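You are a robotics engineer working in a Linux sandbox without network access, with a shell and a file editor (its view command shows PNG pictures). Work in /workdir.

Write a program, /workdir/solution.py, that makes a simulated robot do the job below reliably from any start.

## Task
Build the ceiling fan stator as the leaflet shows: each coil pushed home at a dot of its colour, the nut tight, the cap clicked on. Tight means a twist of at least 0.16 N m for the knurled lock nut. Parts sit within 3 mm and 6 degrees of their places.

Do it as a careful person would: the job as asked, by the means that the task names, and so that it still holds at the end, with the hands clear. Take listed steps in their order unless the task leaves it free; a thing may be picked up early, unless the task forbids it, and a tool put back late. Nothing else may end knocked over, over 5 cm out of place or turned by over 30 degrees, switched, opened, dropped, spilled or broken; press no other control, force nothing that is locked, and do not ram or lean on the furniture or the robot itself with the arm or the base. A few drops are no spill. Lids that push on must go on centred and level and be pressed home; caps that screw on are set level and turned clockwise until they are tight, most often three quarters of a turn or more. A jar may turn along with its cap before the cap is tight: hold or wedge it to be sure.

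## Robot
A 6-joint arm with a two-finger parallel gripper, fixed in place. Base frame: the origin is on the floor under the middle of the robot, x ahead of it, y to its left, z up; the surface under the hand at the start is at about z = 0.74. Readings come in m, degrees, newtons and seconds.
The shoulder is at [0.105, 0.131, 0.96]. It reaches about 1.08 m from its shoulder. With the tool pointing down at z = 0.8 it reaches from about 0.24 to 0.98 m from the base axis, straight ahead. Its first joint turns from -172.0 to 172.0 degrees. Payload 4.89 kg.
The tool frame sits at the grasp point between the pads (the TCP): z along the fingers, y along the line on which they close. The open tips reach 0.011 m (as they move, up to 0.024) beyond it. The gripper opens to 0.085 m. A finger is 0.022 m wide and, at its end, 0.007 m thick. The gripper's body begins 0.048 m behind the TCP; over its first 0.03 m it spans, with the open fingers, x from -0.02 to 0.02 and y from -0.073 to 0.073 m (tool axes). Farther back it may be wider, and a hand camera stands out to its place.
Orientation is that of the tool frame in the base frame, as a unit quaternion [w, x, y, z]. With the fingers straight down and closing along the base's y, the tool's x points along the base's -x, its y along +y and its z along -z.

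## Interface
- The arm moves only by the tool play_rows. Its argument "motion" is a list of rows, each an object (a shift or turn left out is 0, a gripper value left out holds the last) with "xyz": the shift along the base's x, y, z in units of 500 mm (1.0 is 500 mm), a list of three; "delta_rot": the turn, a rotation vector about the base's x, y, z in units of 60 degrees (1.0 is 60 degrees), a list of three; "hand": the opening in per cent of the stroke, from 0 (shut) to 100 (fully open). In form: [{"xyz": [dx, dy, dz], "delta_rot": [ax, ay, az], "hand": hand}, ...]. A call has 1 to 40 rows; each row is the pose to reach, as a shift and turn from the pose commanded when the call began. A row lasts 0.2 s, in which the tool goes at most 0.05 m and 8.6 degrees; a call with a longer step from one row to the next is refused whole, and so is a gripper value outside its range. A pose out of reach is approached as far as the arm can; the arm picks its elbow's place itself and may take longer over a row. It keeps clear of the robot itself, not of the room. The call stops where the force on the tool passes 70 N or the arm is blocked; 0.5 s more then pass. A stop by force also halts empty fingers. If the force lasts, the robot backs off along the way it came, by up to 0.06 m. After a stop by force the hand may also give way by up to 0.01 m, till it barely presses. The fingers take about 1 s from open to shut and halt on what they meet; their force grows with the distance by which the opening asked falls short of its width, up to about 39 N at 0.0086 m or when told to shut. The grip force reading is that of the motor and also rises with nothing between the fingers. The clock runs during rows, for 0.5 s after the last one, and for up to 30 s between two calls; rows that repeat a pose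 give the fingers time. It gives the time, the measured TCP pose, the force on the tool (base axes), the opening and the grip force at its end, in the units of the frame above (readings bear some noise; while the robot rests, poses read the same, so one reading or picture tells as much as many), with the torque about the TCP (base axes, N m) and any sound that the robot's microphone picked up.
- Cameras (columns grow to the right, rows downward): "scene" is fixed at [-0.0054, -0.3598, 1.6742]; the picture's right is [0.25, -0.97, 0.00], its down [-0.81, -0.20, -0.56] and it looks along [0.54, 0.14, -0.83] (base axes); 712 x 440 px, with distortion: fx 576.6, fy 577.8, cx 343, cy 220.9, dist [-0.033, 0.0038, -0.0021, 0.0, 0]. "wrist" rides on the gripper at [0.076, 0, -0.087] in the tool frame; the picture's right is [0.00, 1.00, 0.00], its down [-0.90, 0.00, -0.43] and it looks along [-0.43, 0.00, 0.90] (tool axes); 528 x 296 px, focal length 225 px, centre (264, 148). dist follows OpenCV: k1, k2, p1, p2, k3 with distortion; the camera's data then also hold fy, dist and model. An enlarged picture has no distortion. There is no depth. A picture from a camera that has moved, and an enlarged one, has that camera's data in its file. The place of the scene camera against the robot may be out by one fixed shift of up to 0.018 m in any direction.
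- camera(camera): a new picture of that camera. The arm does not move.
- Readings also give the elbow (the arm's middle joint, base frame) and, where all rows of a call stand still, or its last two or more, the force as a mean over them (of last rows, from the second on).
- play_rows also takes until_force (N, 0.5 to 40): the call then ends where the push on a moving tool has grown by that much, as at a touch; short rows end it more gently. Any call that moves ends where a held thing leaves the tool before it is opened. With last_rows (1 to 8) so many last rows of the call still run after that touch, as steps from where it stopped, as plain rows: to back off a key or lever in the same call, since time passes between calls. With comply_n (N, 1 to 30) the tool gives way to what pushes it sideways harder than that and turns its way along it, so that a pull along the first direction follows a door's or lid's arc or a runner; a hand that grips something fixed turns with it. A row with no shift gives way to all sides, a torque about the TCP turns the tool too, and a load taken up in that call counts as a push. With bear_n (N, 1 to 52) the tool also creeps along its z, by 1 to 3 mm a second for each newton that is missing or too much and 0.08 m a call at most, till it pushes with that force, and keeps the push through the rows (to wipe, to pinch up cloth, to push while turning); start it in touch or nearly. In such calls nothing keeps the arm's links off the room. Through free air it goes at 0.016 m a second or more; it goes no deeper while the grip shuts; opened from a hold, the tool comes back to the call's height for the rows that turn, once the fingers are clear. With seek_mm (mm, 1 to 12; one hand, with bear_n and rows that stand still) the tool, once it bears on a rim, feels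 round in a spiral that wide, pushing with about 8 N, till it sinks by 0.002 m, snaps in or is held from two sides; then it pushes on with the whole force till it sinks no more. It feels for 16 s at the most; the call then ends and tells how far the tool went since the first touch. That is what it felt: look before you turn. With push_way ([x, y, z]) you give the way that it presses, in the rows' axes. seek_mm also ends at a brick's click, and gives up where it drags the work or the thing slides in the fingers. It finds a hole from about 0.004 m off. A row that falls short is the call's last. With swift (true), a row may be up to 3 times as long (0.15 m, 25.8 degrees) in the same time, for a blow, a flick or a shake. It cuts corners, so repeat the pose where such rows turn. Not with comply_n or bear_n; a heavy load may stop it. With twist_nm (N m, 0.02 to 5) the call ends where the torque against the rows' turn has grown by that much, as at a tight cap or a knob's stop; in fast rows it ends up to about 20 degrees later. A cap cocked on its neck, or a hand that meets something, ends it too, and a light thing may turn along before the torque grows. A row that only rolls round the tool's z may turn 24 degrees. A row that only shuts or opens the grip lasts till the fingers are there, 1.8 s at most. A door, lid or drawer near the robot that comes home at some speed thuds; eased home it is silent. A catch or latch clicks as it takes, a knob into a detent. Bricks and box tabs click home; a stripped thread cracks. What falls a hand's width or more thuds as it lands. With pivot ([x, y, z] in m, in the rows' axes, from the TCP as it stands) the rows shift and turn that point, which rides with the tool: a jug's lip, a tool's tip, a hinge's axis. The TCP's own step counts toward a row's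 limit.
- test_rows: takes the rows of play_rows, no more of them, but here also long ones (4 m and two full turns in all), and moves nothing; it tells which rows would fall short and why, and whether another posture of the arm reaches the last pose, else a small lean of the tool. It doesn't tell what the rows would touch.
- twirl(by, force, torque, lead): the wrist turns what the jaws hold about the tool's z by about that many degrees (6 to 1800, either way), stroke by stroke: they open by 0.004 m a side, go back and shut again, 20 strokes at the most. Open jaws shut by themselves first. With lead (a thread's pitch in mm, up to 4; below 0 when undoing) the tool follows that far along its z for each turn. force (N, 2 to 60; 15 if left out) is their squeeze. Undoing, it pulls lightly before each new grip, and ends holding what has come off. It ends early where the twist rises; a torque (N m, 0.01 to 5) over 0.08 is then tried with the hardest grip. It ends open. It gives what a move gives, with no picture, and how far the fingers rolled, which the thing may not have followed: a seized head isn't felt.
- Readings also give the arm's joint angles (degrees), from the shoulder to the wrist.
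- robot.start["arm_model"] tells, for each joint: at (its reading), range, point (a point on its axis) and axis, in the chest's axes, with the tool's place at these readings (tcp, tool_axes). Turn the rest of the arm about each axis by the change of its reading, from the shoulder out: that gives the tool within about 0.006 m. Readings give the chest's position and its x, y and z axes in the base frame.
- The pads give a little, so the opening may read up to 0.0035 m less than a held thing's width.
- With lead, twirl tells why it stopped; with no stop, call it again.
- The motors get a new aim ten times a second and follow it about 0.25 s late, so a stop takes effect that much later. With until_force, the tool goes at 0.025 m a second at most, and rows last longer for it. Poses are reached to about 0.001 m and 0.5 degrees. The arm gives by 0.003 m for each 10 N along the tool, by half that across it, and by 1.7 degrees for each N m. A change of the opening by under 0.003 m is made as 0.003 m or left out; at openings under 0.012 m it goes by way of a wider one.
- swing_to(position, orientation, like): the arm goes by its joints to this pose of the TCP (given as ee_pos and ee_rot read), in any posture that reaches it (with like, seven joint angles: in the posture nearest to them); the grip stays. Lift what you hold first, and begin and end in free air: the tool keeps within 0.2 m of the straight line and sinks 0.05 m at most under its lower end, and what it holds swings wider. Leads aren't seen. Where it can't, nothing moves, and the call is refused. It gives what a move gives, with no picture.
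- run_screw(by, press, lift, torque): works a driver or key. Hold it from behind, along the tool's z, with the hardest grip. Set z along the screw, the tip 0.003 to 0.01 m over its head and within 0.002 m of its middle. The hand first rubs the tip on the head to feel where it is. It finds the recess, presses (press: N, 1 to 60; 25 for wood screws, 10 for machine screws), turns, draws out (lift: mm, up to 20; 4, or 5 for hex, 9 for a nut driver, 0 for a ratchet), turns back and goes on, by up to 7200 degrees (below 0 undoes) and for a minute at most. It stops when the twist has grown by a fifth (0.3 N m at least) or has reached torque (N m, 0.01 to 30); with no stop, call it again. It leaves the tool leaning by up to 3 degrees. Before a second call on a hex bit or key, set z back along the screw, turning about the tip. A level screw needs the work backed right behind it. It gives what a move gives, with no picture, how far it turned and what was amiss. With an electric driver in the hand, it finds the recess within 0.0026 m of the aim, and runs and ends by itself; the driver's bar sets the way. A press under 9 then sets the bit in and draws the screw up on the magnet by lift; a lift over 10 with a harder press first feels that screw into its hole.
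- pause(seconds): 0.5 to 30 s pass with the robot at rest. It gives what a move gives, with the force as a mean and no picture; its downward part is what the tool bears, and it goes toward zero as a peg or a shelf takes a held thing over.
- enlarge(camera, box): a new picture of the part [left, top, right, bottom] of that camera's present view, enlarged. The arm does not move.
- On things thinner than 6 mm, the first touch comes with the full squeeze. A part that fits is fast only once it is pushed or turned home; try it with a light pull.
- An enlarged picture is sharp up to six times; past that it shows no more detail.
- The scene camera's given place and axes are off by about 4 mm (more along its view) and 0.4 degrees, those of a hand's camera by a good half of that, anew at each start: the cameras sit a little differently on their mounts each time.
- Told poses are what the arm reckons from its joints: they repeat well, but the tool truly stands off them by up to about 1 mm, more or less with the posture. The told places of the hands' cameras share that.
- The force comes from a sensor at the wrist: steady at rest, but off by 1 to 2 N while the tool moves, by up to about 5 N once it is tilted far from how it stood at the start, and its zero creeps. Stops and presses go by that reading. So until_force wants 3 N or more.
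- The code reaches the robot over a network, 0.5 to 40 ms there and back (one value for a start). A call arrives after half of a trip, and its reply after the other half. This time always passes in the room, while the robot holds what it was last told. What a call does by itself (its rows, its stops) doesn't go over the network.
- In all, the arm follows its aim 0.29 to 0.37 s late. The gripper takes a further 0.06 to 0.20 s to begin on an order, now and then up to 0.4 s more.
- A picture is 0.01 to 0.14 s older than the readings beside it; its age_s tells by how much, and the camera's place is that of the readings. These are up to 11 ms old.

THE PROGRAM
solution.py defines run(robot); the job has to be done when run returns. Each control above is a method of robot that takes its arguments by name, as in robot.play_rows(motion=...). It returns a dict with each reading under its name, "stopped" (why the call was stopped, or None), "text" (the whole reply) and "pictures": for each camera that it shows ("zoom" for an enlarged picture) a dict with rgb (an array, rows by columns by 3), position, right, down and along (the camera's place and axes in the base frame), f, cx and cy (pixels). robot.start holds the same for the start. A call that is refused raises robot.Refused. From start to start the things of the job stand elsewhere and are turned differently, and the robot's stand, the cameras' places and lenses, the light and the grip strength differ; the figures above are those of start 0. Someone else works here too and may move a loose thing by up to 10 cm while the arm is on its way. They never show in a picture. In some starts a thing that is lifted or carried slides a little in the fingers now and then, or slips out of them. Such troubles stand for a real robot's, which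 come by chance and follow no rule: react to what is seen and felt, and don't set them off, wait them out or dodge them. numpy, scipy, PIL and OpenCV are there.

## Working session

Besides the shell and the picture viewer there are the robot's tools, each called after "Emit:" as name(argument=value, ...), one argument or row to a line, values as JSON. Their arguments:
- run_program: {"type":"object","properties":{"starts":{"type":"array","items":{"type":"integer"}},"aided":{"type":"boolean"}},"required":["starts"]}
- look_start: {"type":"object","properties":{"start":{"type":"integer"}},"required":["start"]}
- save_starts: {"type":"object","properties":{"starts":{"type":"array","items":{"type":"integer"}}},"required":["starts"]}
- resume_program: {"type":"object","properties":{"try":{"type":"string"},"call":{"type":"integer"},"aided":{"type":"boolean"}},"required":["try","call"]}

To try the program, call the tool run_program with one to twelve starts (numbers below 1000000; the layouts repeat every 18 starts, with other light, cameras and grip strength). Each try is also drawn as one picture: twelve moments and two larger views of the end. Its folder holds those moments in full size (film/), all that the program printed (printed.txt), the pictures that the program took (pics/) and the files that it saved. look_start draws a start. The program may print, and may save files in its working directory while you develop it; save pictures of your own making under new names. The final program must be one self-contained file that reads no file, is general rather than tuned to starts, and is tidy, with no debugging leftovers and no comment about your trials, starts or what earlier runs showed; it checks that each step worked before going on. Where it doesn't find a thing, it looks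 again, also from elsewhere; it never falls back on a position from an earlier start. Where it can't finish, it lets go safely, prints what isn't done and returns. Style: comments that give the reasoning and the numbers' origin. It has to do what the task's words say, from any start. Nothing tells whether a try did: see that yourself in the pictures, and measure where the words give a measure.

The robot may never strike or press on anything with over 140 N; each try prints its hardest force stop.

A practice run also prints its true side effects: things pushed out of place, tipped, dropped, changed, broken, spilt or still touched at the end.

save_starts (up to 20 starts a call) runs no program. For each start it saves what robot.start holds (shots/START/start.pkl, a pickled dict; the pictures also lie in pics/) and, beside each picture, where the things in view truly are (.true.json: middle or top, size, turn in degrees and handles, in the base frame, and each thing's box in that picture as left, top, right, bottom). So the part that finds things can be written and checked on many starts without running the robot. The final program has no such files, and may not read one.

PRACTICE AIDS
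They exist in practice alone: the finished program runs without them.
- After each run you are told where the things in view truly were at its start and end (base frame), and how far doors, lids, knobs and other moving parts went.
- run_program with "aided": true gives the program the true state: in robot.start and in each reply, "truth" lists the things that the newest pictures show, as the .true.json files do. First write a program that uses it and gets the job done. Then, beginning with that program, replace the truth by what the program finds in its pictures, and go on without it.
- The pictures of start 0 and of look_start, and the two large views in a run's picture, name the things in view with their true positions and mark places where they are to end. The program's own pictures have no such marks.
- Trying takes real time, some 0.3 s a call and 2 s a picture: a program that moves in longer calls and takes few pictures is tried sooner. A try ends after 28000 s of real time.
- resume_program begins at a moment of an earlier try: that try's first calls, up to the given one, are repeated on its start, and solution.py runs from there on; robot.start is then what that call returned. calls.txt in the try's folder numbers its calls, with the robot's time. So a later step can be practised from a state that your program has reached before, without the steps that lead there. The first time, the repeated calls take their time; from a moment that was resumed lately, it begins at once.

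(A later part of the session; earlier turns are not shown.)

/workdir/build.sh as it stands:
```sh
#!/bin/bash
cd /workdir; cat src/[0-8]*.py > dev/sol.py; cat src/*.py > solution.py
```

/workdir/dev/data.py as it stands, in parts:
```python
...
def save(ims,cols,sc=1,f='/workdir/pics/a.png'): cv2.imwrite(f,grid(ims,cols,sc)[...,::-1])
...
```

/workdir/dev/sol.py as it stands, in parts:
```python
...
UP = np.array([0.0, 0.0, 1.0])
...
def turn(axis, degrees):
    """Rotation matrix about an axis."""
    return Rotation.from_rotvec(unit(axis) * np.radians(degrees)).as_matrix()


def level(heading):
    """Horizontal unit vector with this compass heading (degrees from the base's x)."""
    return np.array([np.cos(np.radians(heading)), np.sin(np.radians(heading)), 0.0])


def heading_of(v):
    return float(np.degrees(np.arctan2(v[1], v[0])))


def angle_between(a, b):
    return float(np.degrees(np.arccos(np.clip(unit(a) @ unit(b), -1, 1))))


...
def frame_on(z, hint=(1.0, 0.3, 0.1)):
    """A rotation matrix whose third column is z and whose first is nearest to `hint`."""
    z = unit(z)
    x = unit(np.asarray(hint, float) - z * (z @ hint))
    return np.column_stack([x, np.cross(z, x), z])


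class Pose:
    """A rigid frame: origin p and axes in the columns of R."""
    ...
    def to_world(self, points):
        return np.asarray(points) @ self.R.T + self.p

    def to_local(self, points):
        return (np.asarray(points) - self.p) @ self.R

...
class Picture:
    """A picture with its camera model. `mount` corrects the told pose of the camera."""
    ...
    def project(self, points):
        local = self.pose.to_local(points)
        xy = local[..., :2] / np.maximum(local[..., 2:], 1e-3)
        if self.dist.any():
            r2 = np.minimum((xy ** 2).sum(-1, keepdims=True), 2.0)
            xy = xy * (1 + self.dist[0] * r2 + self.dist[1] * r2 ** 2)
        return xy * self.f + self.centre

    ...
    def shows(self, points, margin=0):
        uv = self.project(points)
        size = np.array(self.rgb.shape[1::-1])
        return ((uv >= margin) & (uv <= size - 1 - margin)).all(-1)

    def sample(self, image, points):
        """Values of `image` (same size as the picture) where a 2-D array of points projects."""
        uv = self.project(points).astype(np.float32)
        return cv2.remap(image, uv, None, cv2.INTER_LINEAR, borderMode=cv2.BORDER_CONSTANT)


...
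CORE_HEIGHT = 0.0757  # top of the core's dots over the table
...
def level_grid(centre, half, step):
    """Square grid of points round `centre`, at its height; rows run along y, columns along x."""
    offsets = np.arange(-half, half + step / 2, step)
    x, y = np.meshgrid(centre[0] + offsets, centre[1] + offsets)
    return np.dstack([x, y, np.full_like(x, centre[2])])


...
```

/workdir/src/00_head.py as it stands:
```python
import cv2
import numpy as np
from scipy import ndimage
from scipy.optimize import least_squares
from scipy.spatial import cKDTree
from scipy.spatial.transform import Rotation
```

View /workdir/pics/a.png

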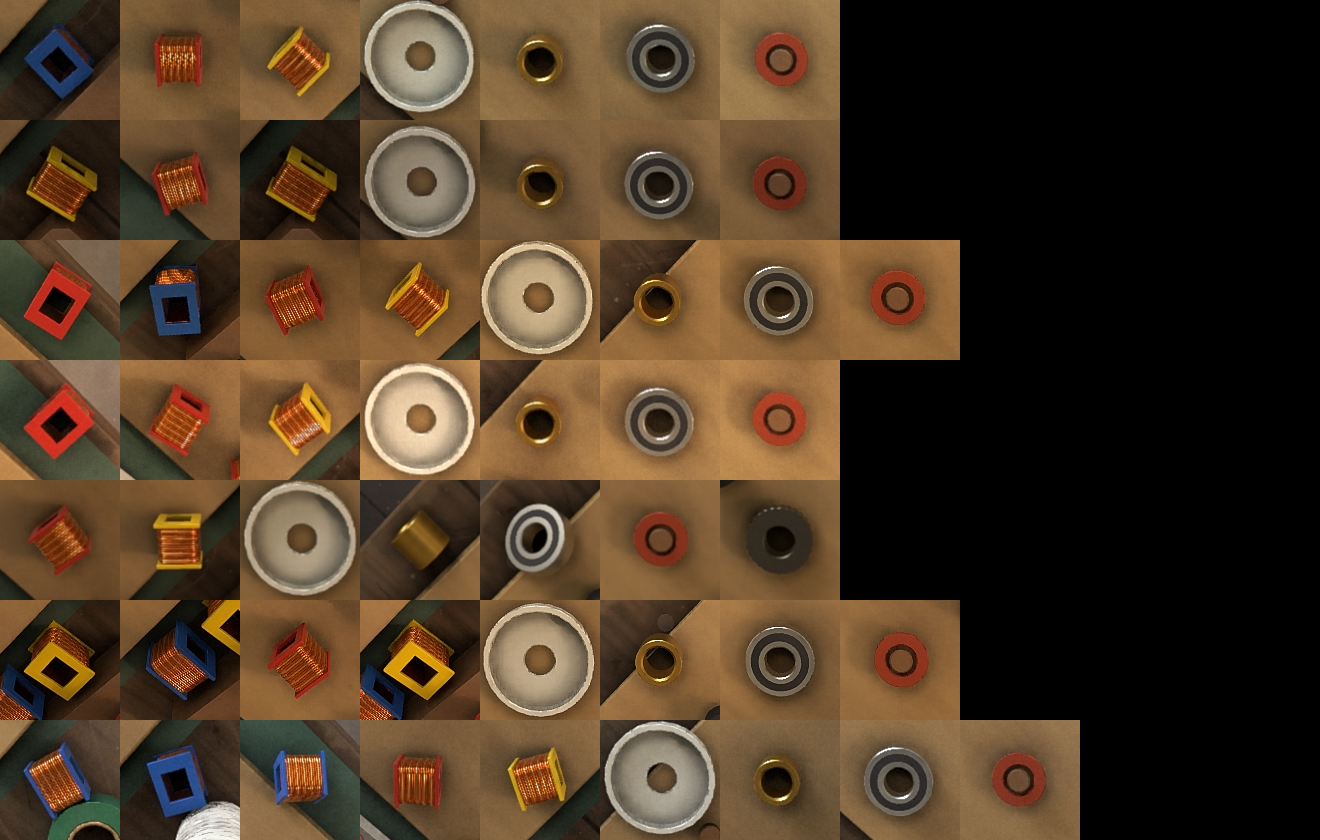

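```bash
cd /workdir
cat > /tmp/v.py <<'EOF'
import sys; sys.path.insert(0,'/workdir/dev')
from sol import *; from data import *
import collections
S=collections.defaultdict(list)
def ring(r0,r1,z,n=400):
    rng=np.random.default_rng(0); r=np.sqrt(rng.uniform(r0**2,r1**2,n)); a=rng.uniform(0,7,n)
    return np.c_[r*np.cos(a),r*np.sin(a),np.full(n,z)]/1000
def rect(x,y,z,n=400):
    rng=np.random.default_rng(0); return np.c_[rng.uniform(*x,n),rng.uniform(*y,n),rng.uniform(*z,n)]/1000
for s in (1,2,5,15,16,11,54):
    d=get(s); c=d['c']; U,V=level(d['ph']),level(d['ph']+90)
    u,v=np.meshgrid(np.arange(-.3,.3,.004),np.arange(-.12,.16,.004)); B=np.array([c[0],c[1],.752])+u[...,None]*U+v[...,None]*V
    for tag,p,*_ in d['log']:
        if not isinstance(tag,tuple): continue
        P=Picture(p,d['mount']); b=np.median(P.sample(P.rgb,B)[P.shows(B,1)],0)
        im=cv2.GaussianBlur(P.rgb.astype(np.float32),(0,0),.8)*(np.array([150,110,60])/b).astype(np.float32)
        S['boardraw'].append((s,b[None]))
        S['board'].append((s,P.sample(im,B)[P.shows(B,1)][::10]))
        t=[t for t in d['truth'] if tuple(t['centre'])==tag[2]][0]; T=Pose(t['centre'],turn(UP,t['yaw'])); n=t['name']
        def add(k,pts,T=T): S[k].append((s,P.sample(im,T.to_world(pts)[None])[0]))
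        if 'coil' in n:
            if t['tilt']==0: add('copper',rect((-6,6),(-8,8),(13,13)))
            uv=np.rint(P.project(T.p)).astype(int); w=im[uv[1]-35:uv[1]+35,uv[0]-35:uv[0]+35].reshape(-1,3); ch=w/w.sum(1,keepdims=True)
            m={'r':ch[:,1]<.21,'y':(ch[:,1]>.36)&(ch[:,2]<.13),'b':ch[:,2]>.42}[n[0]]&(w.sum(1)>60)
            S[n].append((s,w[m]))
        elif t['tilt']==0:
            k=n.split()[-1]
            if k=='cup': add('cuprim',ring(26,27,5.5)); add('cupfloor',ring(11,22,-2.5))
            if k=='spacer': add('brass',ring(8.7,10.3,10)); add('sphole',ring(0,6,10))
            if k=='bearing':
                for r in range(6,18): add('bear%02d'%r,ring(r,r+.5,5.5))
            if k=='washer': add('fibre',ring(10,12.5,1))
            if k=='nut': add('nut',ring(9,15,6))
for k,v in S.items():
    a=np.vstack([x for _,x in v]); t=a.sum(1); f=np.c_[(a[:,0]-a[:,1])/(t+15),(a[:,1]-a[:,2])/(t+15),np.log((t+15)/335)]
    print('%-12s'%k,np.median(a,0).round(),*[np.percentile(f[:,i],[5,50,95]).round(2) for i in range(3)], np.corrcoef(f.T)[[0,0,1],[1,2,2]].round(1))
print([(s,x[0]) for s,x in S['boardraw'][::8]])
EOF
python3 /tmp/v.py
```

```text
boardraw     [138. 100.  61.] [0.09 0.12 0.14] [0.11 0.13 0.14] [-0.26 -0.06  0.18] [ 0.9 -0.   0.2]
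board        [150. 110.  60.] [0.05 0.12 0.15] [0.09 0.15 0.16] [-0.52 -0.    0.15] [ 0.3 -0.2  0.2]
blue coil    [ 40.  67. 105.] [-0.15 -0.12 -0.04] [-0.2  -0.17 -0.11] [-1.15 -0.39 -0.12] [ 0.6 -0.4  0.1]
copper       [159.  76.  23.] [0.15 0.3  0.39] [0.15 0.2  0.23] [-0.49 -0.21  0.27] [ 0.8 -0.9 -0.6]
red coil     [168.  43.  27.] [0.43 0.49 0.53] [0.05 0.06 0.1 ] [-0.95 -0.28 -0.2 ] [-0.1 -0.2 -0.2]
yellow coil  [184. 138.  19.] [0.09 0.12 0.18] [0.25 0.32 0.39] [-0.84  0.07  0.34] [ 0.  -0.3  0.4]
cuprim       [206. 185. 141.] [0.03 0.04 0.05] [0.08 0.08 0.09] [0.26 0.49 0.55] [ 0.8 -0.7 -0.8]
cupfloor     [169. 150. 110.] [0.03 0.04 0.06] [0.08 0.09 0.1 ] [-0.06  0.28  0.43] [ 0.7 -0.3 -0.3]
brass        [116.  79.  24.] [0.11 0.16 0.18] [0.2  0.23 0.25] [-0.81 -0.35 -0.03] [ 0.7 -0.8 -0.4]
sphole       [32. 20.  5.] [0.11 0.16 0.25] [0.08 0.16 0.25] [-2.54 -1.52 -0.92] [0.7 0.5 0.8]
bear06       [45. 32. 15.] [0.05 0.12 0.16] [0.08 0.14 0.17] [-2.06 -1.14 -0.39] [ 0.7 -0.8 -0.4]
bear07       [70. 55. 34.] [0.02 0.08 0.15] [0.06 0.11 0.16] [-1.92 -0.65  0.47] [ 0.9 -0.9 -0.7]
bear08       [108.  95.  69.] [0.02 0.05 0.08] [0.06 0.09 0.11] [-0.88 -0.15  0.4 ] [ 0.9 -0.7 -0.7]
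bear09       [115. 102.  75.] [0.03 0.04 0.05] [0.07 0.08 0.1 ] [-0.36 -0.08  0.06] [ 0.4 -0.3 -0.2]
bear10       [107.  95.  71.] [0.03 0.04 0.05] [0.07 0.08 0.09] [-0.75 -0.15 -0.01] [-0.1 -0.4  0.5]
bear11       [60. 52. 39.] [0.03 0.05 0.06] [0.06 0.08 0.09] [-0.87 -0.71 -0.11] [ 0.1 -0.3  0.4]
bear12       [52. 46. 36.] [0.03 0.05 0.06] [0.06 0.07 0.08] [-0.9  -0.81 -0.59] [ 0.  -0.1  0.5]
bear13       [53. 46. 36.] [0.03 0.05 0.06] [0.06 0.07 0.08] [-0.89 -0.81 -0.44] [ 0.  -0.2  0.4]
bear14       [69. 60. 44.] [0.03 0.05 0.06] [0.06 0.08 0.09] [-0.87 -0.58 -0.11] [ 0.2 -0.4  0.3]
bear15       [110.  97.  72.] [0.03 0.04 0.05] [0.07 0.08 0.09] [-0.65 -0.13  0.02] [ 0.2 -0.2  0.4]
bear16       [116. 101.  74.] [0.03 0.05 0.08] [0.07 0.09 0.11] [-0.28 -0.1   0.06] [ 0.8 -0.3 -0.3]
bear17       [114.  94.  64.] [0.02 0.07 0.11] [0.06 0.11 0.14] [-0.39 -0.16  0.32] [ 0.9 -0.8 -0.8]
fibre        [143.  54.  29.] [0.34 0.37 0.38] [0.1  0.1  0.11] [-0.39 -0.33 -0.29] [-0.6  0.  -0.3]
nut          [58. 49. 35.] [0.05 0.06 0.06] [0.09 0.09 0.1 ] [-0.8  -0.76 -0.69] [ 0.2  0.2 -0.3]
[(1, array([125.,  92.,  54.])), (1, array([143., 111.,  71.])), (2, array([116.,  84.,  52.])), (2, array([117.,  89.,  56.])), (5, array([134.,  92.,  51.])), (5, array([155., 110.,  63.])), (15, array([148.,  99.,  57.])), (15, array([180., 132.,  78.])), (16, array([132.,  97.,  58.])), (11, array([136.,  94.,  52.])), (11, array([157., 115.,  68.])), (54, array([150., 115.,  74.])), (54, array([121.,  91.,  58.])), (54, array([134., 105.,  69.]))]
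```

```bash
cd /workdir && cat > src/32_bench.py <<'EOF'
# ---------------------------------------------------------------- the work board
BOARD_THICKNESS = 0.012
STATOR_RADIUS = 0.075   # to the tips of the teeth
BOARD_RGB = np.array([150.0, 110.0, 60.0])


class Board:
    """The board that the stator stands on: a rectangle low..high in `frame`, whose origin lies
    on the board under the shaft."""

    def __init__(self, core, heading, low, high):
        self.core = core
        self.top = core[2] - CORE_HEIGHT + BOARD_THICKNESS
        self.frame = Pose([core[0], core[1], self.top], turn(UP, heading))
        self.low, self.high = np.array(low), np.array(high)

    @classmethod
    def find(cls, picture, core, phase):
        """Fit the outline to where the light wood ends. The battens hold the stator with its
        first red dot toward one end, so only a few degrees round `phase` are tried."""
        step, best = 0.001, None
        light = np.log(picture.rgb.astype(np.float32).sum(-1) + 15)
        out, along = np.arange(0.10, 0.42, step), np.arange(-0.11, 0.11, 0.004)
        for heading in phase + np.arange(-3, 3.1, 0.25):
            origin = cls(core, heading, 0, 0).frame.p
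            falls = []
            for side in heading + np.array([180, 270, 0, 90]):
                strip = origin + out[:, None, None] * level(side) + along[:, None] * level(side + 90)
                profile = picture.sample(light, strip)
                fall = np.median(-ndimage.gaussian_filter1d(profile, 2, axis=0, order=1), axis=1)
                # The first strong fall is the edge; farther ones belong to the table or the leaflet.
                first = np.argmax(fall > 0.4 * fall[picture.shows(strip, 8).all(1)].max())
                at = first + fall[first:first + 8].argmax()
                falls.append((fall[at], out[at]))
            strength, reach = np.array(falls).T
            if best is None or strength.sum() > best[0]:
                best = (strength.sum(), cls(core, heading, -reach[:2], reach[2:]))
        return best[1]

    def inside_by(self, points):
        """How far points lie inside the outline (negative outside)."""
        uv = self.frame.to_local(points)[..., :2]
        return np.minimum(uv - self.low, self.high - uv).min(-1)

    def ground(self, points):
        return np.where(self.inside_by(points) > 0, self.top, self.top - BOARD_THICKNESS)

    def from_shaft(self, points):
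        return np.linalg.norm((points - self.core)[..., :2], axis=-1)

    def grid(self, step, inset=0.0):
        u, v = np.meshgrid(*[np.arange(a + inset, b - inset, step) for a, b in zip(self.low, self.high)])
        return self.frame.to_world(np.dstack([u, v, np.zeros_like(u)]))


EOF
cat > src/34_parts.py <<'EOF'
# ---------------------------------------------------------------- how the parts look
# Middle and spread of each material in colour_features(), measured on close pictures.
MATERIALS = {
    "red": ((0.48, 0.06, -0.5), (0.065, 0.04, 0.45)),
    "yellow": ((0.13, 0.32, -0.25), (0.04, 0.05, 0.5)),
    "blue": ((-0.11, -0.16, -0.6), (0.05, 0.055, 0.45)),
    "copper": ((0.30, 0.20, -0.2), (0.075, 0.035, 0.35)),
    "white": ((0.04, 0.085, 0.3), (0.02, 0.02, 0.22)),
    "brass": ((0.155, 0.23, -0.35), (0.03, 0.03, 0.35)),
    "shade": ((0.15, 0.16, -1.55), (0.06, 0.06, 0.45)),
    "steel": ((0.04, 0.08, -0.05), (0.02, 0.02, 0.25)),
    "grey": ((0.05, 0.085, -0.85), (0.02, 0.025, 0.25)),
    "fibre": ((0.37, 0.10, -0.35), (0.04, 0.025, 0.25)),
    "black": ((0.02, 0.05, -1.5), (0.03, 0.04, 0.35)),
}


def colour_features(rgb):
    """Red over green, green over blue and log brightness. The 15 calms the noise in the dark."""
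    r, g, b = np.moveaxis(rgb, -1, 0)
    total = r + g + b + 15
    return np.stack([(r - g) / total, (g - b) / total, np.log(total / (BOARD_RGB.sum() + 15))], -1)


class View(Picture):
    """A hand camera picture that tells for each pixel how much it speaks for a material."""

    def __init__(self, data, mount, board, wood):
        super().__init__(data, mount)
        smooth = cv2.GaussianBlur(self.rgb.astype(np.float32), (0, 0), 0.8)
        # Exposure and cast change from picture to picture: the bare board serves as grey card.
        grid = board.grid(0.003)
        seen = self.sample(smooth, grid)[self.shows(grid, 1)]
        tint = colour_features(seen * (BOARD_RGB / wood)) - colour_features(BOARD_RGB)
        bare = seen[(np.abs(tint) < (0.035, 0.035, 0.7)).all(-1)]
        self.wood = np.median(bare, axis=0) if len(bare) > 20 else wood
        self.features = colour_features(smooth * (BOARD_RGB / self.wood)).astype(np.float32)
        # The picture's own histogram tells how common each colour is anyway.
        size = np.array([0.02, 0.02, 0.15])
        cells = np.clip((self.features + (0.4, 0.4, 3.3)) / size, 0, (59, 49, 31)).astype(int)
        cells = np.ravel_multi_index(np.moveaxis(cells, -1, 0), (60, 50, 32))
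        counts = np.bincount(cells.ravel(), minlength=60 * 50 * 32).reshape(60, 50, 32) / cells.size
        self.common = np.log(ndimage.gaussian_filter(counts, 0.8) / size.prod() + 1.0).ravel()[cells]
        self.maps = {}

    def evidence(self, material):
        """Per pixel, from -1 to 1: is this colour likelier on the material than anywhere else?"""
        if material not in self.maps:
            middle, spread = np.array(MATERIALS[material])
            own = -0.5 * (((self.features - middle) / spread) ** 2).sum(-1) - np.log(15.75 * spread.prod())
            self.maps[material] = np.tanh((own - self.common) / 2).astype(np.float32)
        return self.maps[material]

    def stack(self, materials, blur):
        """The evidence maps one under the other, blurred by that many pixels."""
        key = (materials, round(blur * 2) / 2)
        if key not in self.maps:
            self.maps[key] = np.vstack([cv2.GaussianBlur(self.evidence(m), (0, 0), max(key[1], 0.5))
                                        for m in materials])
        return self.maps[key]


def cell_middles(a, b, step):
    count = max(1, int(round(abs(b - a) / step)))
    return a + (b - a) * (np.arange(count) + 0.5) / count, abs(b - a) / count


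def coil_surface(colour, step):
    """Patches (points, normal, area of each point, material) in mm. The hole runs along x through
    two 22 x 28 flanges; the winding between them stands back by 1 mm."""
    octant = [(0, 11, (6.3, 11), (0, 14), colour), (0, 11, (0, 6.3), (7.3, 14), colour),
              (1, 11, (9, 11), (0, 14), colour), (2, 14, (9, 11), (0, 11), colour),
              (1, 10, (0, 9), (0, 13), "copper"), (2, 13, (0, 9), (0, 10), "copper")]
    for axis, depth, first, second, material in octant:
        (a, da), (b, db) = cell_middles(*first, step), cell_middles(*second, step)
        points = np.insert(np.array(list(product(a, b)), float), axis, depth, axis=1)
        for signs in product((1, -1), repeat=3):
            yield points * signs, np.eye(3)[axis] * signs, da * db, material


def turned_surface(profile, step):
    """The same for a profile of (r, z) to (r, z) strokes, drawn with the outside on their left."""
    for r0, z0, r1, z1, material in profile:
        length = np.hypot(r1 - r0, z1 - z0)
        places, width = cell_middles(0, length, step)
        for s in places / length:
            r, z = r0 + (r1 - r0) * s, z0 + (z1 - z0) * s
            angles, arc = cell_middles(0, 2 * np.pi, step / r)
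            out = np.column_stack([np.cos(angles), np.sin(angles), np.zeros_like(angles)])
            yield out * r + UP * z, (out * (z0 - z1) + UP * (r1 - r0)) / length, width * arc * r, material


class Kind:
    """A kind of part: its size, how its surface looks and the ways it can lie."""

    def __init__(self, name, size, surface, is_round):
        self.name, self.is_round = name, is_round
        self.half = np.array(size) / 2000
        self.materials = tuple(dict.fromkeys(patch[3] for patch in surface(3.0)))
        self.samples = {}
        for step in (3.5, 2.0, 1.0):
            patches = [np.column_stack([p / 1000, np.broadcast_to(n, p.shape),
                                        np.tile([a, self.materials.index(m)], (len(p), 1))])
                       for p, n, a, m in surface(step)]
            self.samples[step] = np.vstack(patches).astype(np.float32)
        if is_round:
            angles = [(0, 0, 0)] + list(product(range(0, 360, 20), (25, 50, 70, 90), (0,)))
        else:
            angles = list(product(range(0, 180, 15), range(-60, 91, 30), range(0, 180, 30)))
        self.attitudes = Rotation.from_euler("ZYX", angles, degrees=True).as_matrix()

    @classmethod
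    def coil(cls, colour):
        return cls(colour + " coil", (22, 22, 28), lambda step: coil_surface(colour, step), False)

    @classmethod
    def ring(cls, name, diameter, height, side, face):
        """A part that looks alike from both ends; `face` lists (inner r, outer r, material)."""
        r, z = diameter / 2, height / 2
        profile = [(r, z, r, -z, side)] + [(a, z, b, z, m) for a, b, m in face]
        profile += [(b, -z, a, -z, m) for a, b, m in face]
        return cls(name, (diameter, diameter, height), lambda step: turned_surface(profile, step), True)

    def depth_below(self, R):
        """How far the lowest point lies under the middle at orientations R."""
        up = np.abs(R[..., 2, :])
        if self.is_round:
            return self.half[0] * np.hypot(up[..., 0], up[..., 1]) + self.half[2] * up[..., 2]
        return up @ self.half

    def outside_by(self, pose, points):
        """About how far points lie outside the part's hull."""
        local = np.abs(pose.to_local(points))
        if self.is_round:
            local[:, 0] = local[:, 1] = np.hypot(local[:, 0], local[:, 1])
        return (local - self.half).max(-1)


COILS = {colour: Kind.coil(colour) for colour in ("red", "yellow", "blue")}
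CUP = Kind.ring("joint cup", 56, 11, "white", [(9, 28, "white")])
SPACER = Kind.ring("spacer", 23, 20, "brass", [(0, 7.5, "shade"), (7.5, 11.5, "brass")])
BEARING = Kind.ring("bearing", 35, 11, "steel", [(7.7, 10.7, "steel"), (10.7, 14.5, "grey"), (14.5, 17.5, "steel")])
WASHER = Kind.ring("washer", 28, 2, "fibre", [(8.4, 14, "fibre")])
NUT = Kind.ring("nut", 34, 12, "grey", [(0, 7.5, "shade"), (7.5, 17, "grey")])
CAP = Kind("cap", (21, 21, 18), lambda step: turned_surface(
    [(0, 9, 6.5, 9, "black"), (6.5, 9, 10.5, 4, "black"), (10.5, 4, 10.5, -9, "black"),
     (10.5, -9, 0, -9, "black")], step), True)
KINDS = [*COILS.values(), CUP, SPACER, BEARING, WASHER, NUT, CAP]


# ---------------------------------------------------------------- fitting parts to pictures
def match(kind, views, p, R, step):
    """For poses (p, R): the evidence summed over what the part would cover, and that area.

    The sum is largest where the model covers all pixels of its materials and no others."""
    samples = kind.samples[step]
    points, normals, areas, material = samples[:, :3].T, samples[:, 3:6].T, samples[:, 6], samples[:, 7]
    total, covered = np.zeros(len(p)), np.zeros(len(p))
    for view in views:
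        rows, cols = view.rgb.shape[:2]
        Rc, pc = (view.pose.R.T @ R).astype(np.float32), view.pose.to_local(p).astype(np.float32)
        x, y, z = (Rc[:, i] @ points + pc[:, i:i + 1] for i in range(3))
        facing = -np.einsum("kij,ki->kj", Rc, pc) @ normals - (points * normals).sum(0)
        pixels = np.maximum(facing, 0) * areas / (z * z * z)
        (fx, fy), (cx, cy) = view.f.tolist(), view.centre.tolist()
        u, v = x / z * fx + cx, y / z * fy + cy
        u[(v < 0) | (v > rows - 1)] = -2
        maps = view.stack(kind.materials, 0.35 * step / 1000 * fx / float(np.median(pc[:, 2])))
        total += (cv2.remap(maps, u, v + material * rows, cv2.INTER_LINEAR) * pixels).sum(1)
        covered += pixels.sum(1)
    return total, covered


def refine(kind, views, pose, freedom, step):
    """Climb to the best match. Each row of `freedom` is a way to vary the pose (shift and rotation
    vector, base axes) and gives the first search width. Returns (pose, summed evidence, area)."""
    rng = np.random.default_rng(0)
    freedom = np.array(freedom, float)
    count = 16 * len(freedom)
    mean, spread = np.zeros(len(freedom)), np.eye(len(freedom))

    def poses(x):
        change = x @ freedom
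        return pose.p + change[:, :3], Rotation.from_rotvec(change[:, 3:]).as_matrix() @ pose.R

    for _ in range(6 + len(freedom)):
        offsets = rng.standard_normal((count // 2, len(freedom))) @ np.linalg.cholesky(spread).T
        tries = mean + np.vstack([offsets, -offsets])
        best = tries[np.argsort(-match(kind, views, *poses(tries), step)[0])[:count // 6]]
        spread = 0.2 * spread + 0.8 * (best - mean).T @ (best - mean) / len(best)
        mean = best.mean(0)
    p, R = poses(mean[None])
    total, covered = match(kind, views, p, R, step)
    return Pose(p[0], R[0]), total[0], covered[0]


def ways(shifts, by, axes=(), degrees=0.0):
    """Rows for refine(): shifts of `by` along some vectors, turns of `degrees` about others."""
    return ([np.r_[np.multiply(s, by), 0, 0, 0] for s in shifts]
            + [np.r_[0, 0, 0, np.multiply(a, np.radians(degrees))] for a in axes])


def surround(kind, views, pose):
    """Mean evidence for the part's materials in a 3 mm band round its outline. It is high on a
    patch of something larger, such as the leaflet's paper or the fingers."""
    means = []
    for view in views:
        outline = np.zeros(view.rgb.shape[:2], np.uint8)
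        pixels = view.project(pose.to_world(kind.samples[2.0][:, :3]))
        cv2.fillConvexPoly(outline, cv2.convexHull(np.rint(pixels).astype(np.int32)), 1)
        gap = cv2.distanceTransform(1 - outline, cv2.DIST_L2, 3) * view.pose.to_local(pose.p)[2] / view.f[0]
        band = (gap > 0.002) & (gap < 0.005)
        means.append(max(view.evidence(m)[band].mean() for m in kind.materials if m != "shade") if band.any() else 1)
    return float(np.mean(means))


class Part:
    """A part as seen. `resting` tells that it lies flat, so that its height is that of the ground."""

    def __init__(self, kind, pose, quality, resting):
        self.kind, self.pose, self.quality, self.resting = kind, pose, quality, resting

    @property
    def upright(self):
        return self.resting and abs(self.pose.R[2, 2]) > 0.99


def fit_part(kind, views, guess, board, fine):
    """The pose of a part whose middle is within some 8 mm of `guess` (a point on its ground)."""
    axes = np.eye(3)
    shifts = np.array(list(product((-6, -3, 0, 3, 6), (-6, -3, 0, 3, 6), (0,)))) / 1000
    p = guess + shifts + UP * kind.depth_below(kind.attitudes)[:, None, None]
    R = np.repeat(kind.attitudes, len(shifts), axis=0)
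    scores = match(kind, views, p.reshape(-1, 3), R, 3.5)[0].reshape(p.shape[:2])
    fits = []
    for i in np.argsort(-scores.max(1))[:4]:
        start = Pose(p[i, scores[i].argmax()], kind.attitudes[i])
        turns = start.R.T[:2] if kind.is_round else axes
        fits.append(refine(kind, views, start, ways(axes * (1, 1, 3), 0.002, turns, 10), 2.0))
    pose, total, covered = max(fits, key=lambda fit: fit[1])
    step = 1.0 if fine else 2.0
    turns = pose.R.T[:2] if kind.is_round else axes
    pose, total, covered = refine(kind, views, pose, ways(axes * (1, 1, 3), 0.0006, turns, 3), step)
    resting = False
    # Most parts lie flat. If that pose explains the pictures nearly as well, it is the surer one.
    axis = pose.R[:, np.abs(pose.R[2]).argmax()]
    if kind.is_round and abs(pose.R[2, 2]) < 0.7:
        axis = frame_on(pose.R[:, 2], UP)[:, 0]
    axis = axis * np.sign(axis[2])
    R = Rotation.align_vectors([UP], [axis])[0].as_matrix() @ pose.R
    bottom = pose.p[2] - kind.depth_below(R)
    floor = min((board.top, board.top - BOARD_THICKNESS), key=lambda z: abs(z - bottom))
    if angle_between(axis, UP) < 20 and abs(floor - bottom) < 0.006:
        flat = Pose(pose.p + UP * (floor - bottom), R)
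        turns = [] if kind.is_round and abs(R[2, 2]) > 0.9 else [UP]
        fit = refine(kind, views, flat, ways(axes[:2], 0.001, turns, 3), step)
        if fit[1] > 0.95 * total:
            (pose, total, covered), resting = fit, True
    quality = total / covered - max(0.0, surround(kind, views, pose) + 0.5)
    return Part(kind, pose, quality, resting)


def find_blobs(kind, views, board, centre, half):
    """Points on the ground round `centre` over which both views show the kind's materials."""
    step = 0.002
    grid = level_grid(centre, half, step)
    grid[..., 2] = np.where(board.from_shaft(grid) < STATOR_RADIUS, board.core[2], board.ground(grid))
    top = grid + UP * 1.5 * kind.half[2]
    seen = {m: np.min([view.sample(view.evidence(m), top).clip(0) for view in views], axis=0)
            for m in kind.materials}
    size = 0.55 * kind.half[0] / step
    blob = np.max(list(seen.values()), axis=0)
    blob = cv2.GaussianBlur(blob, (0, 0), size) - cv2.GaussianBlur(blob, (0, 0), 2.5 * size)
    own = cv2.GaussianBlur(seen[kind.materials[0]], (0, 0), 1.5 * size)
    peaks = (blob == ndimage.maximum_filter(blob, int(3 * size))) & (blob > 0.15) & (own > 0.025)
    return grid[peaks][np.argsort(-blob[peaks])]


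EOF
sed -i '1i from itertools import product\n' src/00_head.py; ./build.sh
cat > /tmp/t1.py <<'EOF'
import sys,time; sys.path.insert(0,'/workdir/dev')
from sol import *; from data import *
for s in (1,2,5,15,16,11,54):
    d=get(s); c=d['c']
    P=[Picture(p,d['mount']) for tag,p,*_ in d['log'] if tag=='over'][0]
    t=time.time(); b=Board.find(P,c,d['ph']); print(s,heading_of(b.frame.R[:,0]),d['ph'],b.low,b.high,c[2],time.time()-t)
EOF
python3 /tmp/t1.py
```

```text
1 44.95068309068519 44.95068309068519 [-0.102 -0.124] [0.31 0.12] 0.8154306218213945 0.17783021926879883
2 45.74904529900495 45.24904529900494 [-0.134 -0.126] [0.309 0.134] 0.8173435491789066 0.17452549934387207
5 45.50611830896118 45.00611830896118 [-0.1   -0.125] [0.31  0.119] 0.8167365826799603 0.17802762985229492
15 44.67941124738542 44.92941124738541 [-0.134 -0.125] [0.311 0.142] 0.8162760259860619 0.17587733268737793
16 45.31861251331789 45.06861251331789 [-0.133 -0.125] [0.309 0.135] 0.8158690303999834 0.1707303524017334
11 44.89873524082131 45.14873524082131 [-0.101 -0.124] [0.309 0.132] 0.8161730185293521 0.17083430290222168
54 44.76386039648126 44.763860396481256 [-0.103 -0.124] [0.309 0.135] 0.8158081303324209 0.1703176498413086
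```

```bash
cd /workdir && ls src && cat > /tmp/v.py <<'EOF'
import sys; sys.path.insert(0,'/workdir/dev')
from sol import *; from data import *
ims=[]
for s in (1,15):
    d=get(s); ims+=[p['rgb'] for tag,p,*_ in d['log'] if tag=='over'][:1]
d=get(11); ims+=[p['rgb'] for tag,p,*_ in d['log'] if tag=='survey'][::2]
save(ims,2,1)
EOF
python3 /tmp/v.py
```

```text
00_head.py
10_geometry.py
20_picture.py
30_stator.py
32_bench.py
34_parts.py
40_arm.py
```

View /workdir/pics/a.png

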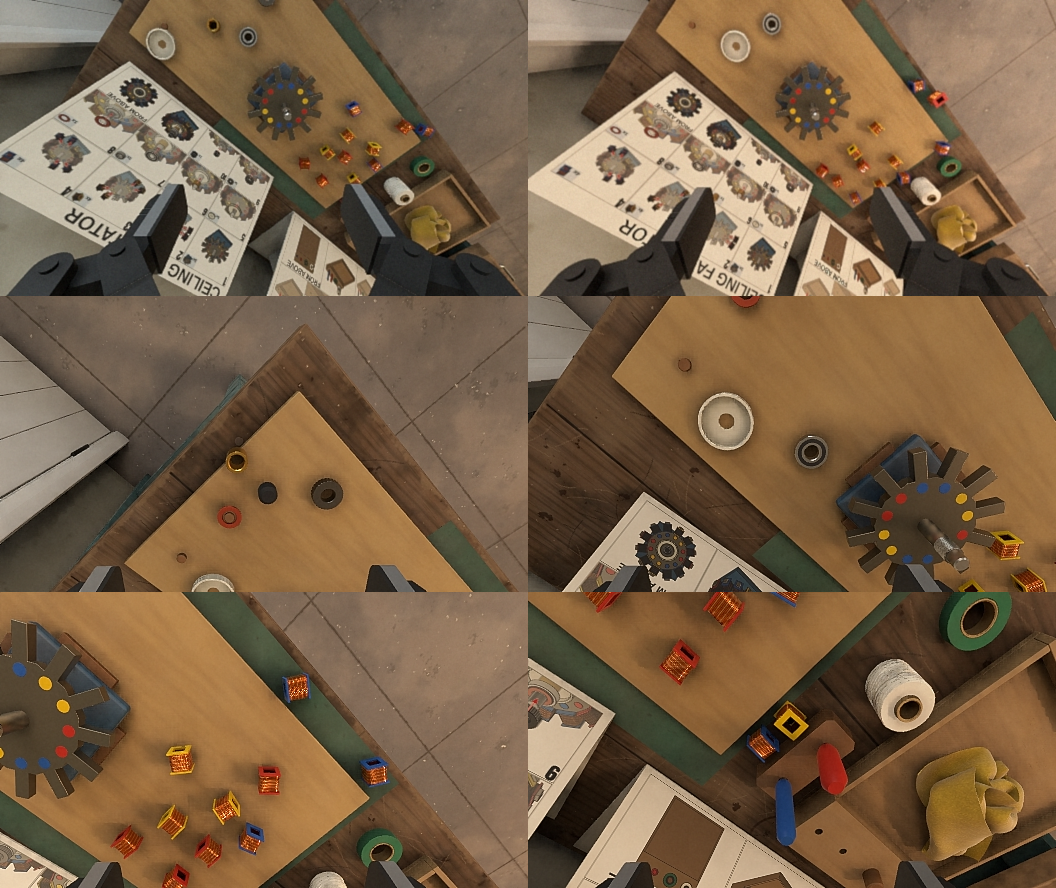

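```bash
cd /workdir && python3 - <<'EOF'
import re
s=open('src/32_bench.py').read()
s=s.replace("""                profile = picture.sample(light, strip)
                fall = np.median(-ndimage.gaussian_filter1d(profile, 2, axis=0, order=1), axis=1)
                # The first strong fall is the edge; farther ones belong to the table or the leaflet.
                first = np.argmax(fall > 0.4 * fall[picture.shows(strip, 8).all(1)].max())
""","""                fall = -ndimage.gaussian_filter1d(picture.sample(light, strip), 2, axis=0, order=1)
                fall = np.median(fall * picture.shows(strip, 5), axis=1)
                # The first strong fall is the edge; farther ones belong to the table or the leaflet.
                first = np.argmax(fall > 0.4 * fall.max())
""")
open('src/32_bench.py','w').write(s)
EOF
./build.sh; python3 /tmp/t1.py
cat > /tmp/t2.py <<'EOF'
import sys,time; sys.path.insert(0,'/workdir/dev')
from sol import *; from data import *
def draw(view,part,k=2):
    u,v=np.rint(view.project(part.pose.p)).astype(int)
    im=cv2.resize(cv2.copyMakeBorder(view.rgb,70,70,70,70,0)[v+20:v+120,u+20:u+120],None,fx=k,fy=k,interpolation=cv2.INTER_CUBIC)
    h=part.kind.half
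    if part.kind.is_round:
        a=np.linspace(0,2*np.pi,40); L=[np.c_[h[0]*np.cos(a),h[0]*np.sin(a),np.full(40,z)] for z in (h[2],-h[2])]
    else: L=[np.array([[x,-1,-1],[x,1,-1],[x,1,1],[x,-1,1],[x,-1,-1]])*h for x in (1,-1)]
    for l in L:
        q=(view.project(part.pose.to_world(l))-[u-50,v-50]+.5)*k-.5
        cv2.polylines(im,[np.rint(q*16).astype(np.int32)],False,(0,255,0) if part.resting else (255,0,255),1,cv2.LINE_AA,4)
    return im
NAMES={'joint cup':CUP,'shaft spacer':SPACER,'shaft bearing':BEARING,'fibre washer':WASHER,'knurled lock nut':NUT,**{k.name:k for k in COILS.values()}}
if __name__=='__main__':
  ims=[]
  for s in (1,2,5,15,16,11,54):
    d=get(s); c=d['c'].copy(); c[2]=.8157; board=Board(c,45,[-.31,-.125],[.31,.165]); L=d['log']
    for i,(tag,p,*_) in enumerate(L):
        if isinstance(tag,tuple) and L[i-1][0]==tag:
            t0=time.time(); views=[View(L[j][1],d['mount'],board,np.array([140,100,60.])) for j in (i-1,i)]
            t=[t for t in d['truth'] if tuple(t['centre'])==tag[2]][0]; kind=NAMES[t['name']]; X=np.array(t['centre'])
            B=find_blobs(kind,views,board,X,.1)
            if not len(B): print(s,t['name'],'no blob'); continue
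            g=B[np.linalg.norm((B-X)[:,:2],axis=1).argmin()]
            part=fit_part(kind,views,g,board,True); R=part.pose.R
            print(s,'%-16s'%t['name'],len(B),np.round((g-X)[:2]*1000),np.round((part.pose.p-X)*1000,1),'tilt %3.0f/%3d'%(np.degrees(np.arccos(abs(R[2,2]))),t['tilt']),'' if kind.is_round else 'yaw %.1f'%((heading_of(R[:,0])-t['yaw']+90)%180-90),'q %.2f sur %.2f'%(part.quality,surround(kind,views,part.pose)),part.resting,'%.1fs'%(time.time()-t0))
            ims.append(draw(views[0],part,1.5))
  save(ims,9)
EOF
python3 /tmp/t2.py
```

```text
1 44.95068309068519 44.95068309068519 [-0.102 -0.124] [0.31  0.166] 0.8154306218213945 0.18041086196899414
2 45.24904529900494 45.24904529900494 [-0.168 -0.126] [0.308 0.164] 0.8173435491789066 0.18002700805664062
5 45.25611830896117 45.00611830896118 [-0.145 -0.125] [0.31  0.164] 0.8167365826799603 0.1783766746520996
15 44.67941124738542 44.92941124738541 [-0.134 -0.125] [0.311 0.165] 0.8162760259860619 0.1799302101135254
16 45.31861251331789 45.06861251331789 [-0.133 -0.125] [0.309 0.165] 0.8158690303999834 0.18350005149841309
11 45.6487352408213 45.14873524082131 [-0.102 -0.124] [0.31  0.164] 0.8161730185293521 0.18364787101745605
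54 44.76386039648126 44.763860396481256 [-0.103 -0.124] [0.309 0.165] 0.8158081303324209 0.18213510513305664
1 blue coil        1 [6. 8.] [ 2.3 -0.4  1.5] tilt  80/ 90 yaw 7.9 q 0.56 sur -0.91 False 0.4s
1 red coil         3 [0. 0.] [-0.7 -0.2  0. ] tilt nan/  0 yaw 0.6 q 0.56 sur -0.99 True 0.3s
1 yellow coil      2 [2. 0.] [-0.1  0.2  0. ] tilt   0/  0 yaw -0.3 q 0.64 sur -0.99 True 0.3s
1 joint cup        1 [ 0. -2.] [-1.1 -0.3  0.7] tilt  21/  0  q 0.70 sur -1.00 False 0.3s
1 shaft spacer     1 [2. 0.] [-1.   0.2  0. ] tilt nan/  0  q 0.59 sur -0.95 True 0.2s
1 shaft bearing    2 [-2.  0.] [-1.   0.2  0.5] tilt   0/  0  q 0.81 sur -1.00 True 0.2s
1 fibre washer     1 [-4.  0.] [ 0.6  0.6 -2.6] tilt   7/  0  q 0.89 sur -1.00 False 0.1s
2 yellow coil      1 [0. 0.] [1.5 1.4 0. ] tilt  90/ 90 yaw 0.6 q 0.71 sur -0.98 True 0.3s
2 red coil         2 [-2.  0.] [0.8 0.7 0. ] tilt nan/  0 yaw 0.2 q 0.61 sur -0.99 True 0.3s
2 yellow coil      1 [0. 0.] [1.5 1.3 0. ] tilt  90/ 90 yaw 0.4 q 0.71 sur -0.98 True 0.3s
2 joint cup        2 [ 4. -2.] [ 0.9 -0.   2.2] tilt  22/  0  q 0.72 sur -1.00 False 0.3s
2 shaft spacer     1 [ 2. -2.] [0.7 0.8 0. ] tilt   0/  0  q 0.61 sur -0.99 True 0.2s
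2 shaft bearing    3 [0. 0.] [ 1.7 -0.5  0.5] tilt   0/  0  q 0.80 sur -1.00 True 0.2s
2 fibre washer     1 [-2. -2.] [ 1.7 -0.6 -0.3] tilt   7/  0  q 0.88 sur -1.00 False 0.1s
5 red coil         2 [-8.  4.] [ 0.7 -1.6 -1.8] tilt  84/ 90 yaw 69.7 q 0.58 sur -0.99 False 0.3s
5 blue coil        1 [-16.  -2.] [ 0.3 -1.5  0. ] tilt  90/ 90 yaw 4.0 q 0.33 sur -1.00 True 0.3s
5 red coil         3 [-6. -4.] [-1.1 -1.5  0. ] tilt   0/  0 yaw -0.3 q 0.60 sur -0.99 True 0.3s
5 yellow coil      1 [0. 0.] [-0.7 -0.8  0. ] tilt   0/  0 yaw -0.5 q 0.64 sur -0.98 True 0.3s
5 joint cup        1 [ 2. -2.] [-1.1 -0.9  1. ] tilt  21/  0  q 0.78 sur -1.00 False 0.3s
5 shaft spacer     1 [0. 0.] [-0.9 -1.   0. ] tilt   0/  0  q 0.60 sur -0.97 True 0.2s
5 shaft bearing    3 [ 0. -2.] [-0.2 -0.6  0.5] tilt nan/  0  q 0.76 sur -1.00 True 0.2s
5 fibre washer     1 [-6.  0.] [-1.  -1.2 -0.8] tilt   6/  0  q 0.87 sur -1.00 False 0.1s
15 red coil         2 [-8.  4.] [ 1.  -1.  -0.3] tilt  81/ 90 yaw -76.3 q 0.66 sur -0.98 False 0.3s
15 red coil         3 [-2. -2.] [-0.9  0.2  0. ] tilt nan/  0 yaw 0.3 q 0.56 sur -0.98 True 0.3s
15 yellow coil      2 [-6. -2.] [-1.   0.3  0. ] tilt   0/  0 yaw 0.9 q 0.41 sur -0.99 True 0.3s
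15 joint cup        1 [ 4. -2.] [ 0.3 -0.3  1.3] tilt  21/  0  q 0.75 sur -1.00 False 0.3s
15 shaft spacer     1 [0. 0.] [-0.3 -0.4  0. ] tilt   0/  0  q 0.61 sur -0.98 True 0.2s
15 shaft bearing    4 [0. 0.] [ 0.3 -0.4  0.5] tilt nan/  0  q 0.76 sur -1.00 True 0.2s
15 fibre washer     1 [-4.  0.] [-0.4 -0.4  0.5] tilt   9/  0  q 0.88 sur -1.00 False 0.1s
16 red coil         3 [ 0. -2.] [-0.8  0.5  0. ] tilt   0/  0 yaw 0.5 q 0.57 sur -0.98 True 0.3s
16 yellow coil      1 [-2.  0.] [ 0.1 -0.5  0. ] tilt nan/  0 yaw 0.6 q 0.65 sur -0.99 True 0.3s
16 joint cup        1 [2. 0.] [-0.8 -0.1  0.5] tilt   0/  0  q 0.82 sur -1.00 True 0.3s
16 shaft spacer     1 [2. 2.] [-0.1  0.4  0.5] tilt  90/ 90  q 0.79 sur -1.00 True 0.2s
16 shaft bearing no blob
16 fibre washer     1 [-4. -2.] [ 0.5  0.2 -2.4] tilt   7/  0  q 0.87 sur -1.00 False 0.1s
16 knurled lock nut 2 [0. 0.] [ 1.2 -0.7 -5.4] tilt  12/  0  q 0.74 sur -0.99 False 0.2s
11 yellow coil      2 [10.  4.] [0.2 0.2 0. ] tilt  90/ 90 yaw 45.1 q 0.49 sur -1.00 True 0.4s
11 blue coil        1 [-6. -4.] [ 2.2  0.9 -2.3] tilt  70/ 90 yaw 6.8 q 0.36 sur -0.97 False 0.3s
11 red coil         3 [0. 0.] [ 0.8  0.4 -3.2] tilt   2/  0 yaw 0.6 q 0.62 sur -0.99 False 0.3s
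11 yellow coil      2 [10.  4.] [0.1 0.1 0. ] tilt  90/ 90 yaw 21.2 q 0.50 sur -1.00 True 0.3s
11 joint cup        2 [ 4. -2.] [ 0.4 -0.4  0. ] tilt  21/  0  q 0.80 sur -1.00 False 0.3s
11 shaft spacer     1 [2. 0.] [-0.2 -0.2 -0.9] tilt   4/  0  q 0.69 sur -0.97 False 0.2s
11 shaft bearing    1 [-2.  0.] [-0.3 -0.   0.5] tilt nan/  0  q 0.76 sur -1.00 True 0.2s
11 fibre washer     1 [-4. -2.] [0.  0.3 0.6] tilt   8/  0  q 0.87 sur -1.00 False 0.1s
54 blue coil        3 [-2. -2.] [-0.3 -0.9  0. ] tilt  90/ 90 yaw -0.7 q 0.50 sur -1.00 True 0.3s
54 blue coil        2 [10. -2.] [ 2.4 -1.4 -0.6] tilt  79/ 90 yaw -63.1 q 0.46 sur -0.91 False 0.3s
54 blue coil        1 [0. 4.] [-0.3 -0.5 -1. ] tilt  26/ 30 yaw 1.7 q 0.50 sur -0.99 False 0.3s
54 red coil         2 [48. 44.] [49.8 43.3  0. ] tilt nan/  0 yaw -4.5 q 0.56 sur -0.98 True 0.3s
54 yellow coil      1 [-2. -2.] [-0.9 -0.8  0. ] tilt   0/  0 yaw 0.4 q 0.69 sur -0.99 True 0.3s
54 joint cup        1 [ 2. -2.] [-0.3  0.   0.7] tilt  21/  0  q 0.71 sur -1.00 False 0.3s
54 shaft spacer     1 [ 2. -2.] [-1.  -0.8  0. ] tilt   0/  0  q 0.64 sur -0.96 True 0.2s
54 shaft bearing    2 [0. 0.] [-0.1 -0.4  0.5] tilt   0/  0  q 0.76 sur -1.00 True 0.2s
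54 fibre washer     1 [-2.  2.] [ 0.1 -0.6 -1. ] tilt   9/  0  q 0.89 sur -1.00 False 0.1s/tmp/t2.py:27: RuntimeWarning: invalid value encountered in arccos
  print(s,'%-16s'%t['name'],len(B),np.round((g-X)[:2]*1000),np.round((part.pose.p-X)*1000,1),'tilt %3.0f/%3d'%(np.degrees(np.arccos(abs(R[2,2]))),t['tilt']),'' if kind.is_round else 'yaw %.1f'%((heading_of(R[:,0])-t['yaw']+90)%180-90),'q %.2f sur %.2f'%(part.quality,surround(kind,views,part.pose)),part.resting,'%.1fs'%(time.time()-t0))
```

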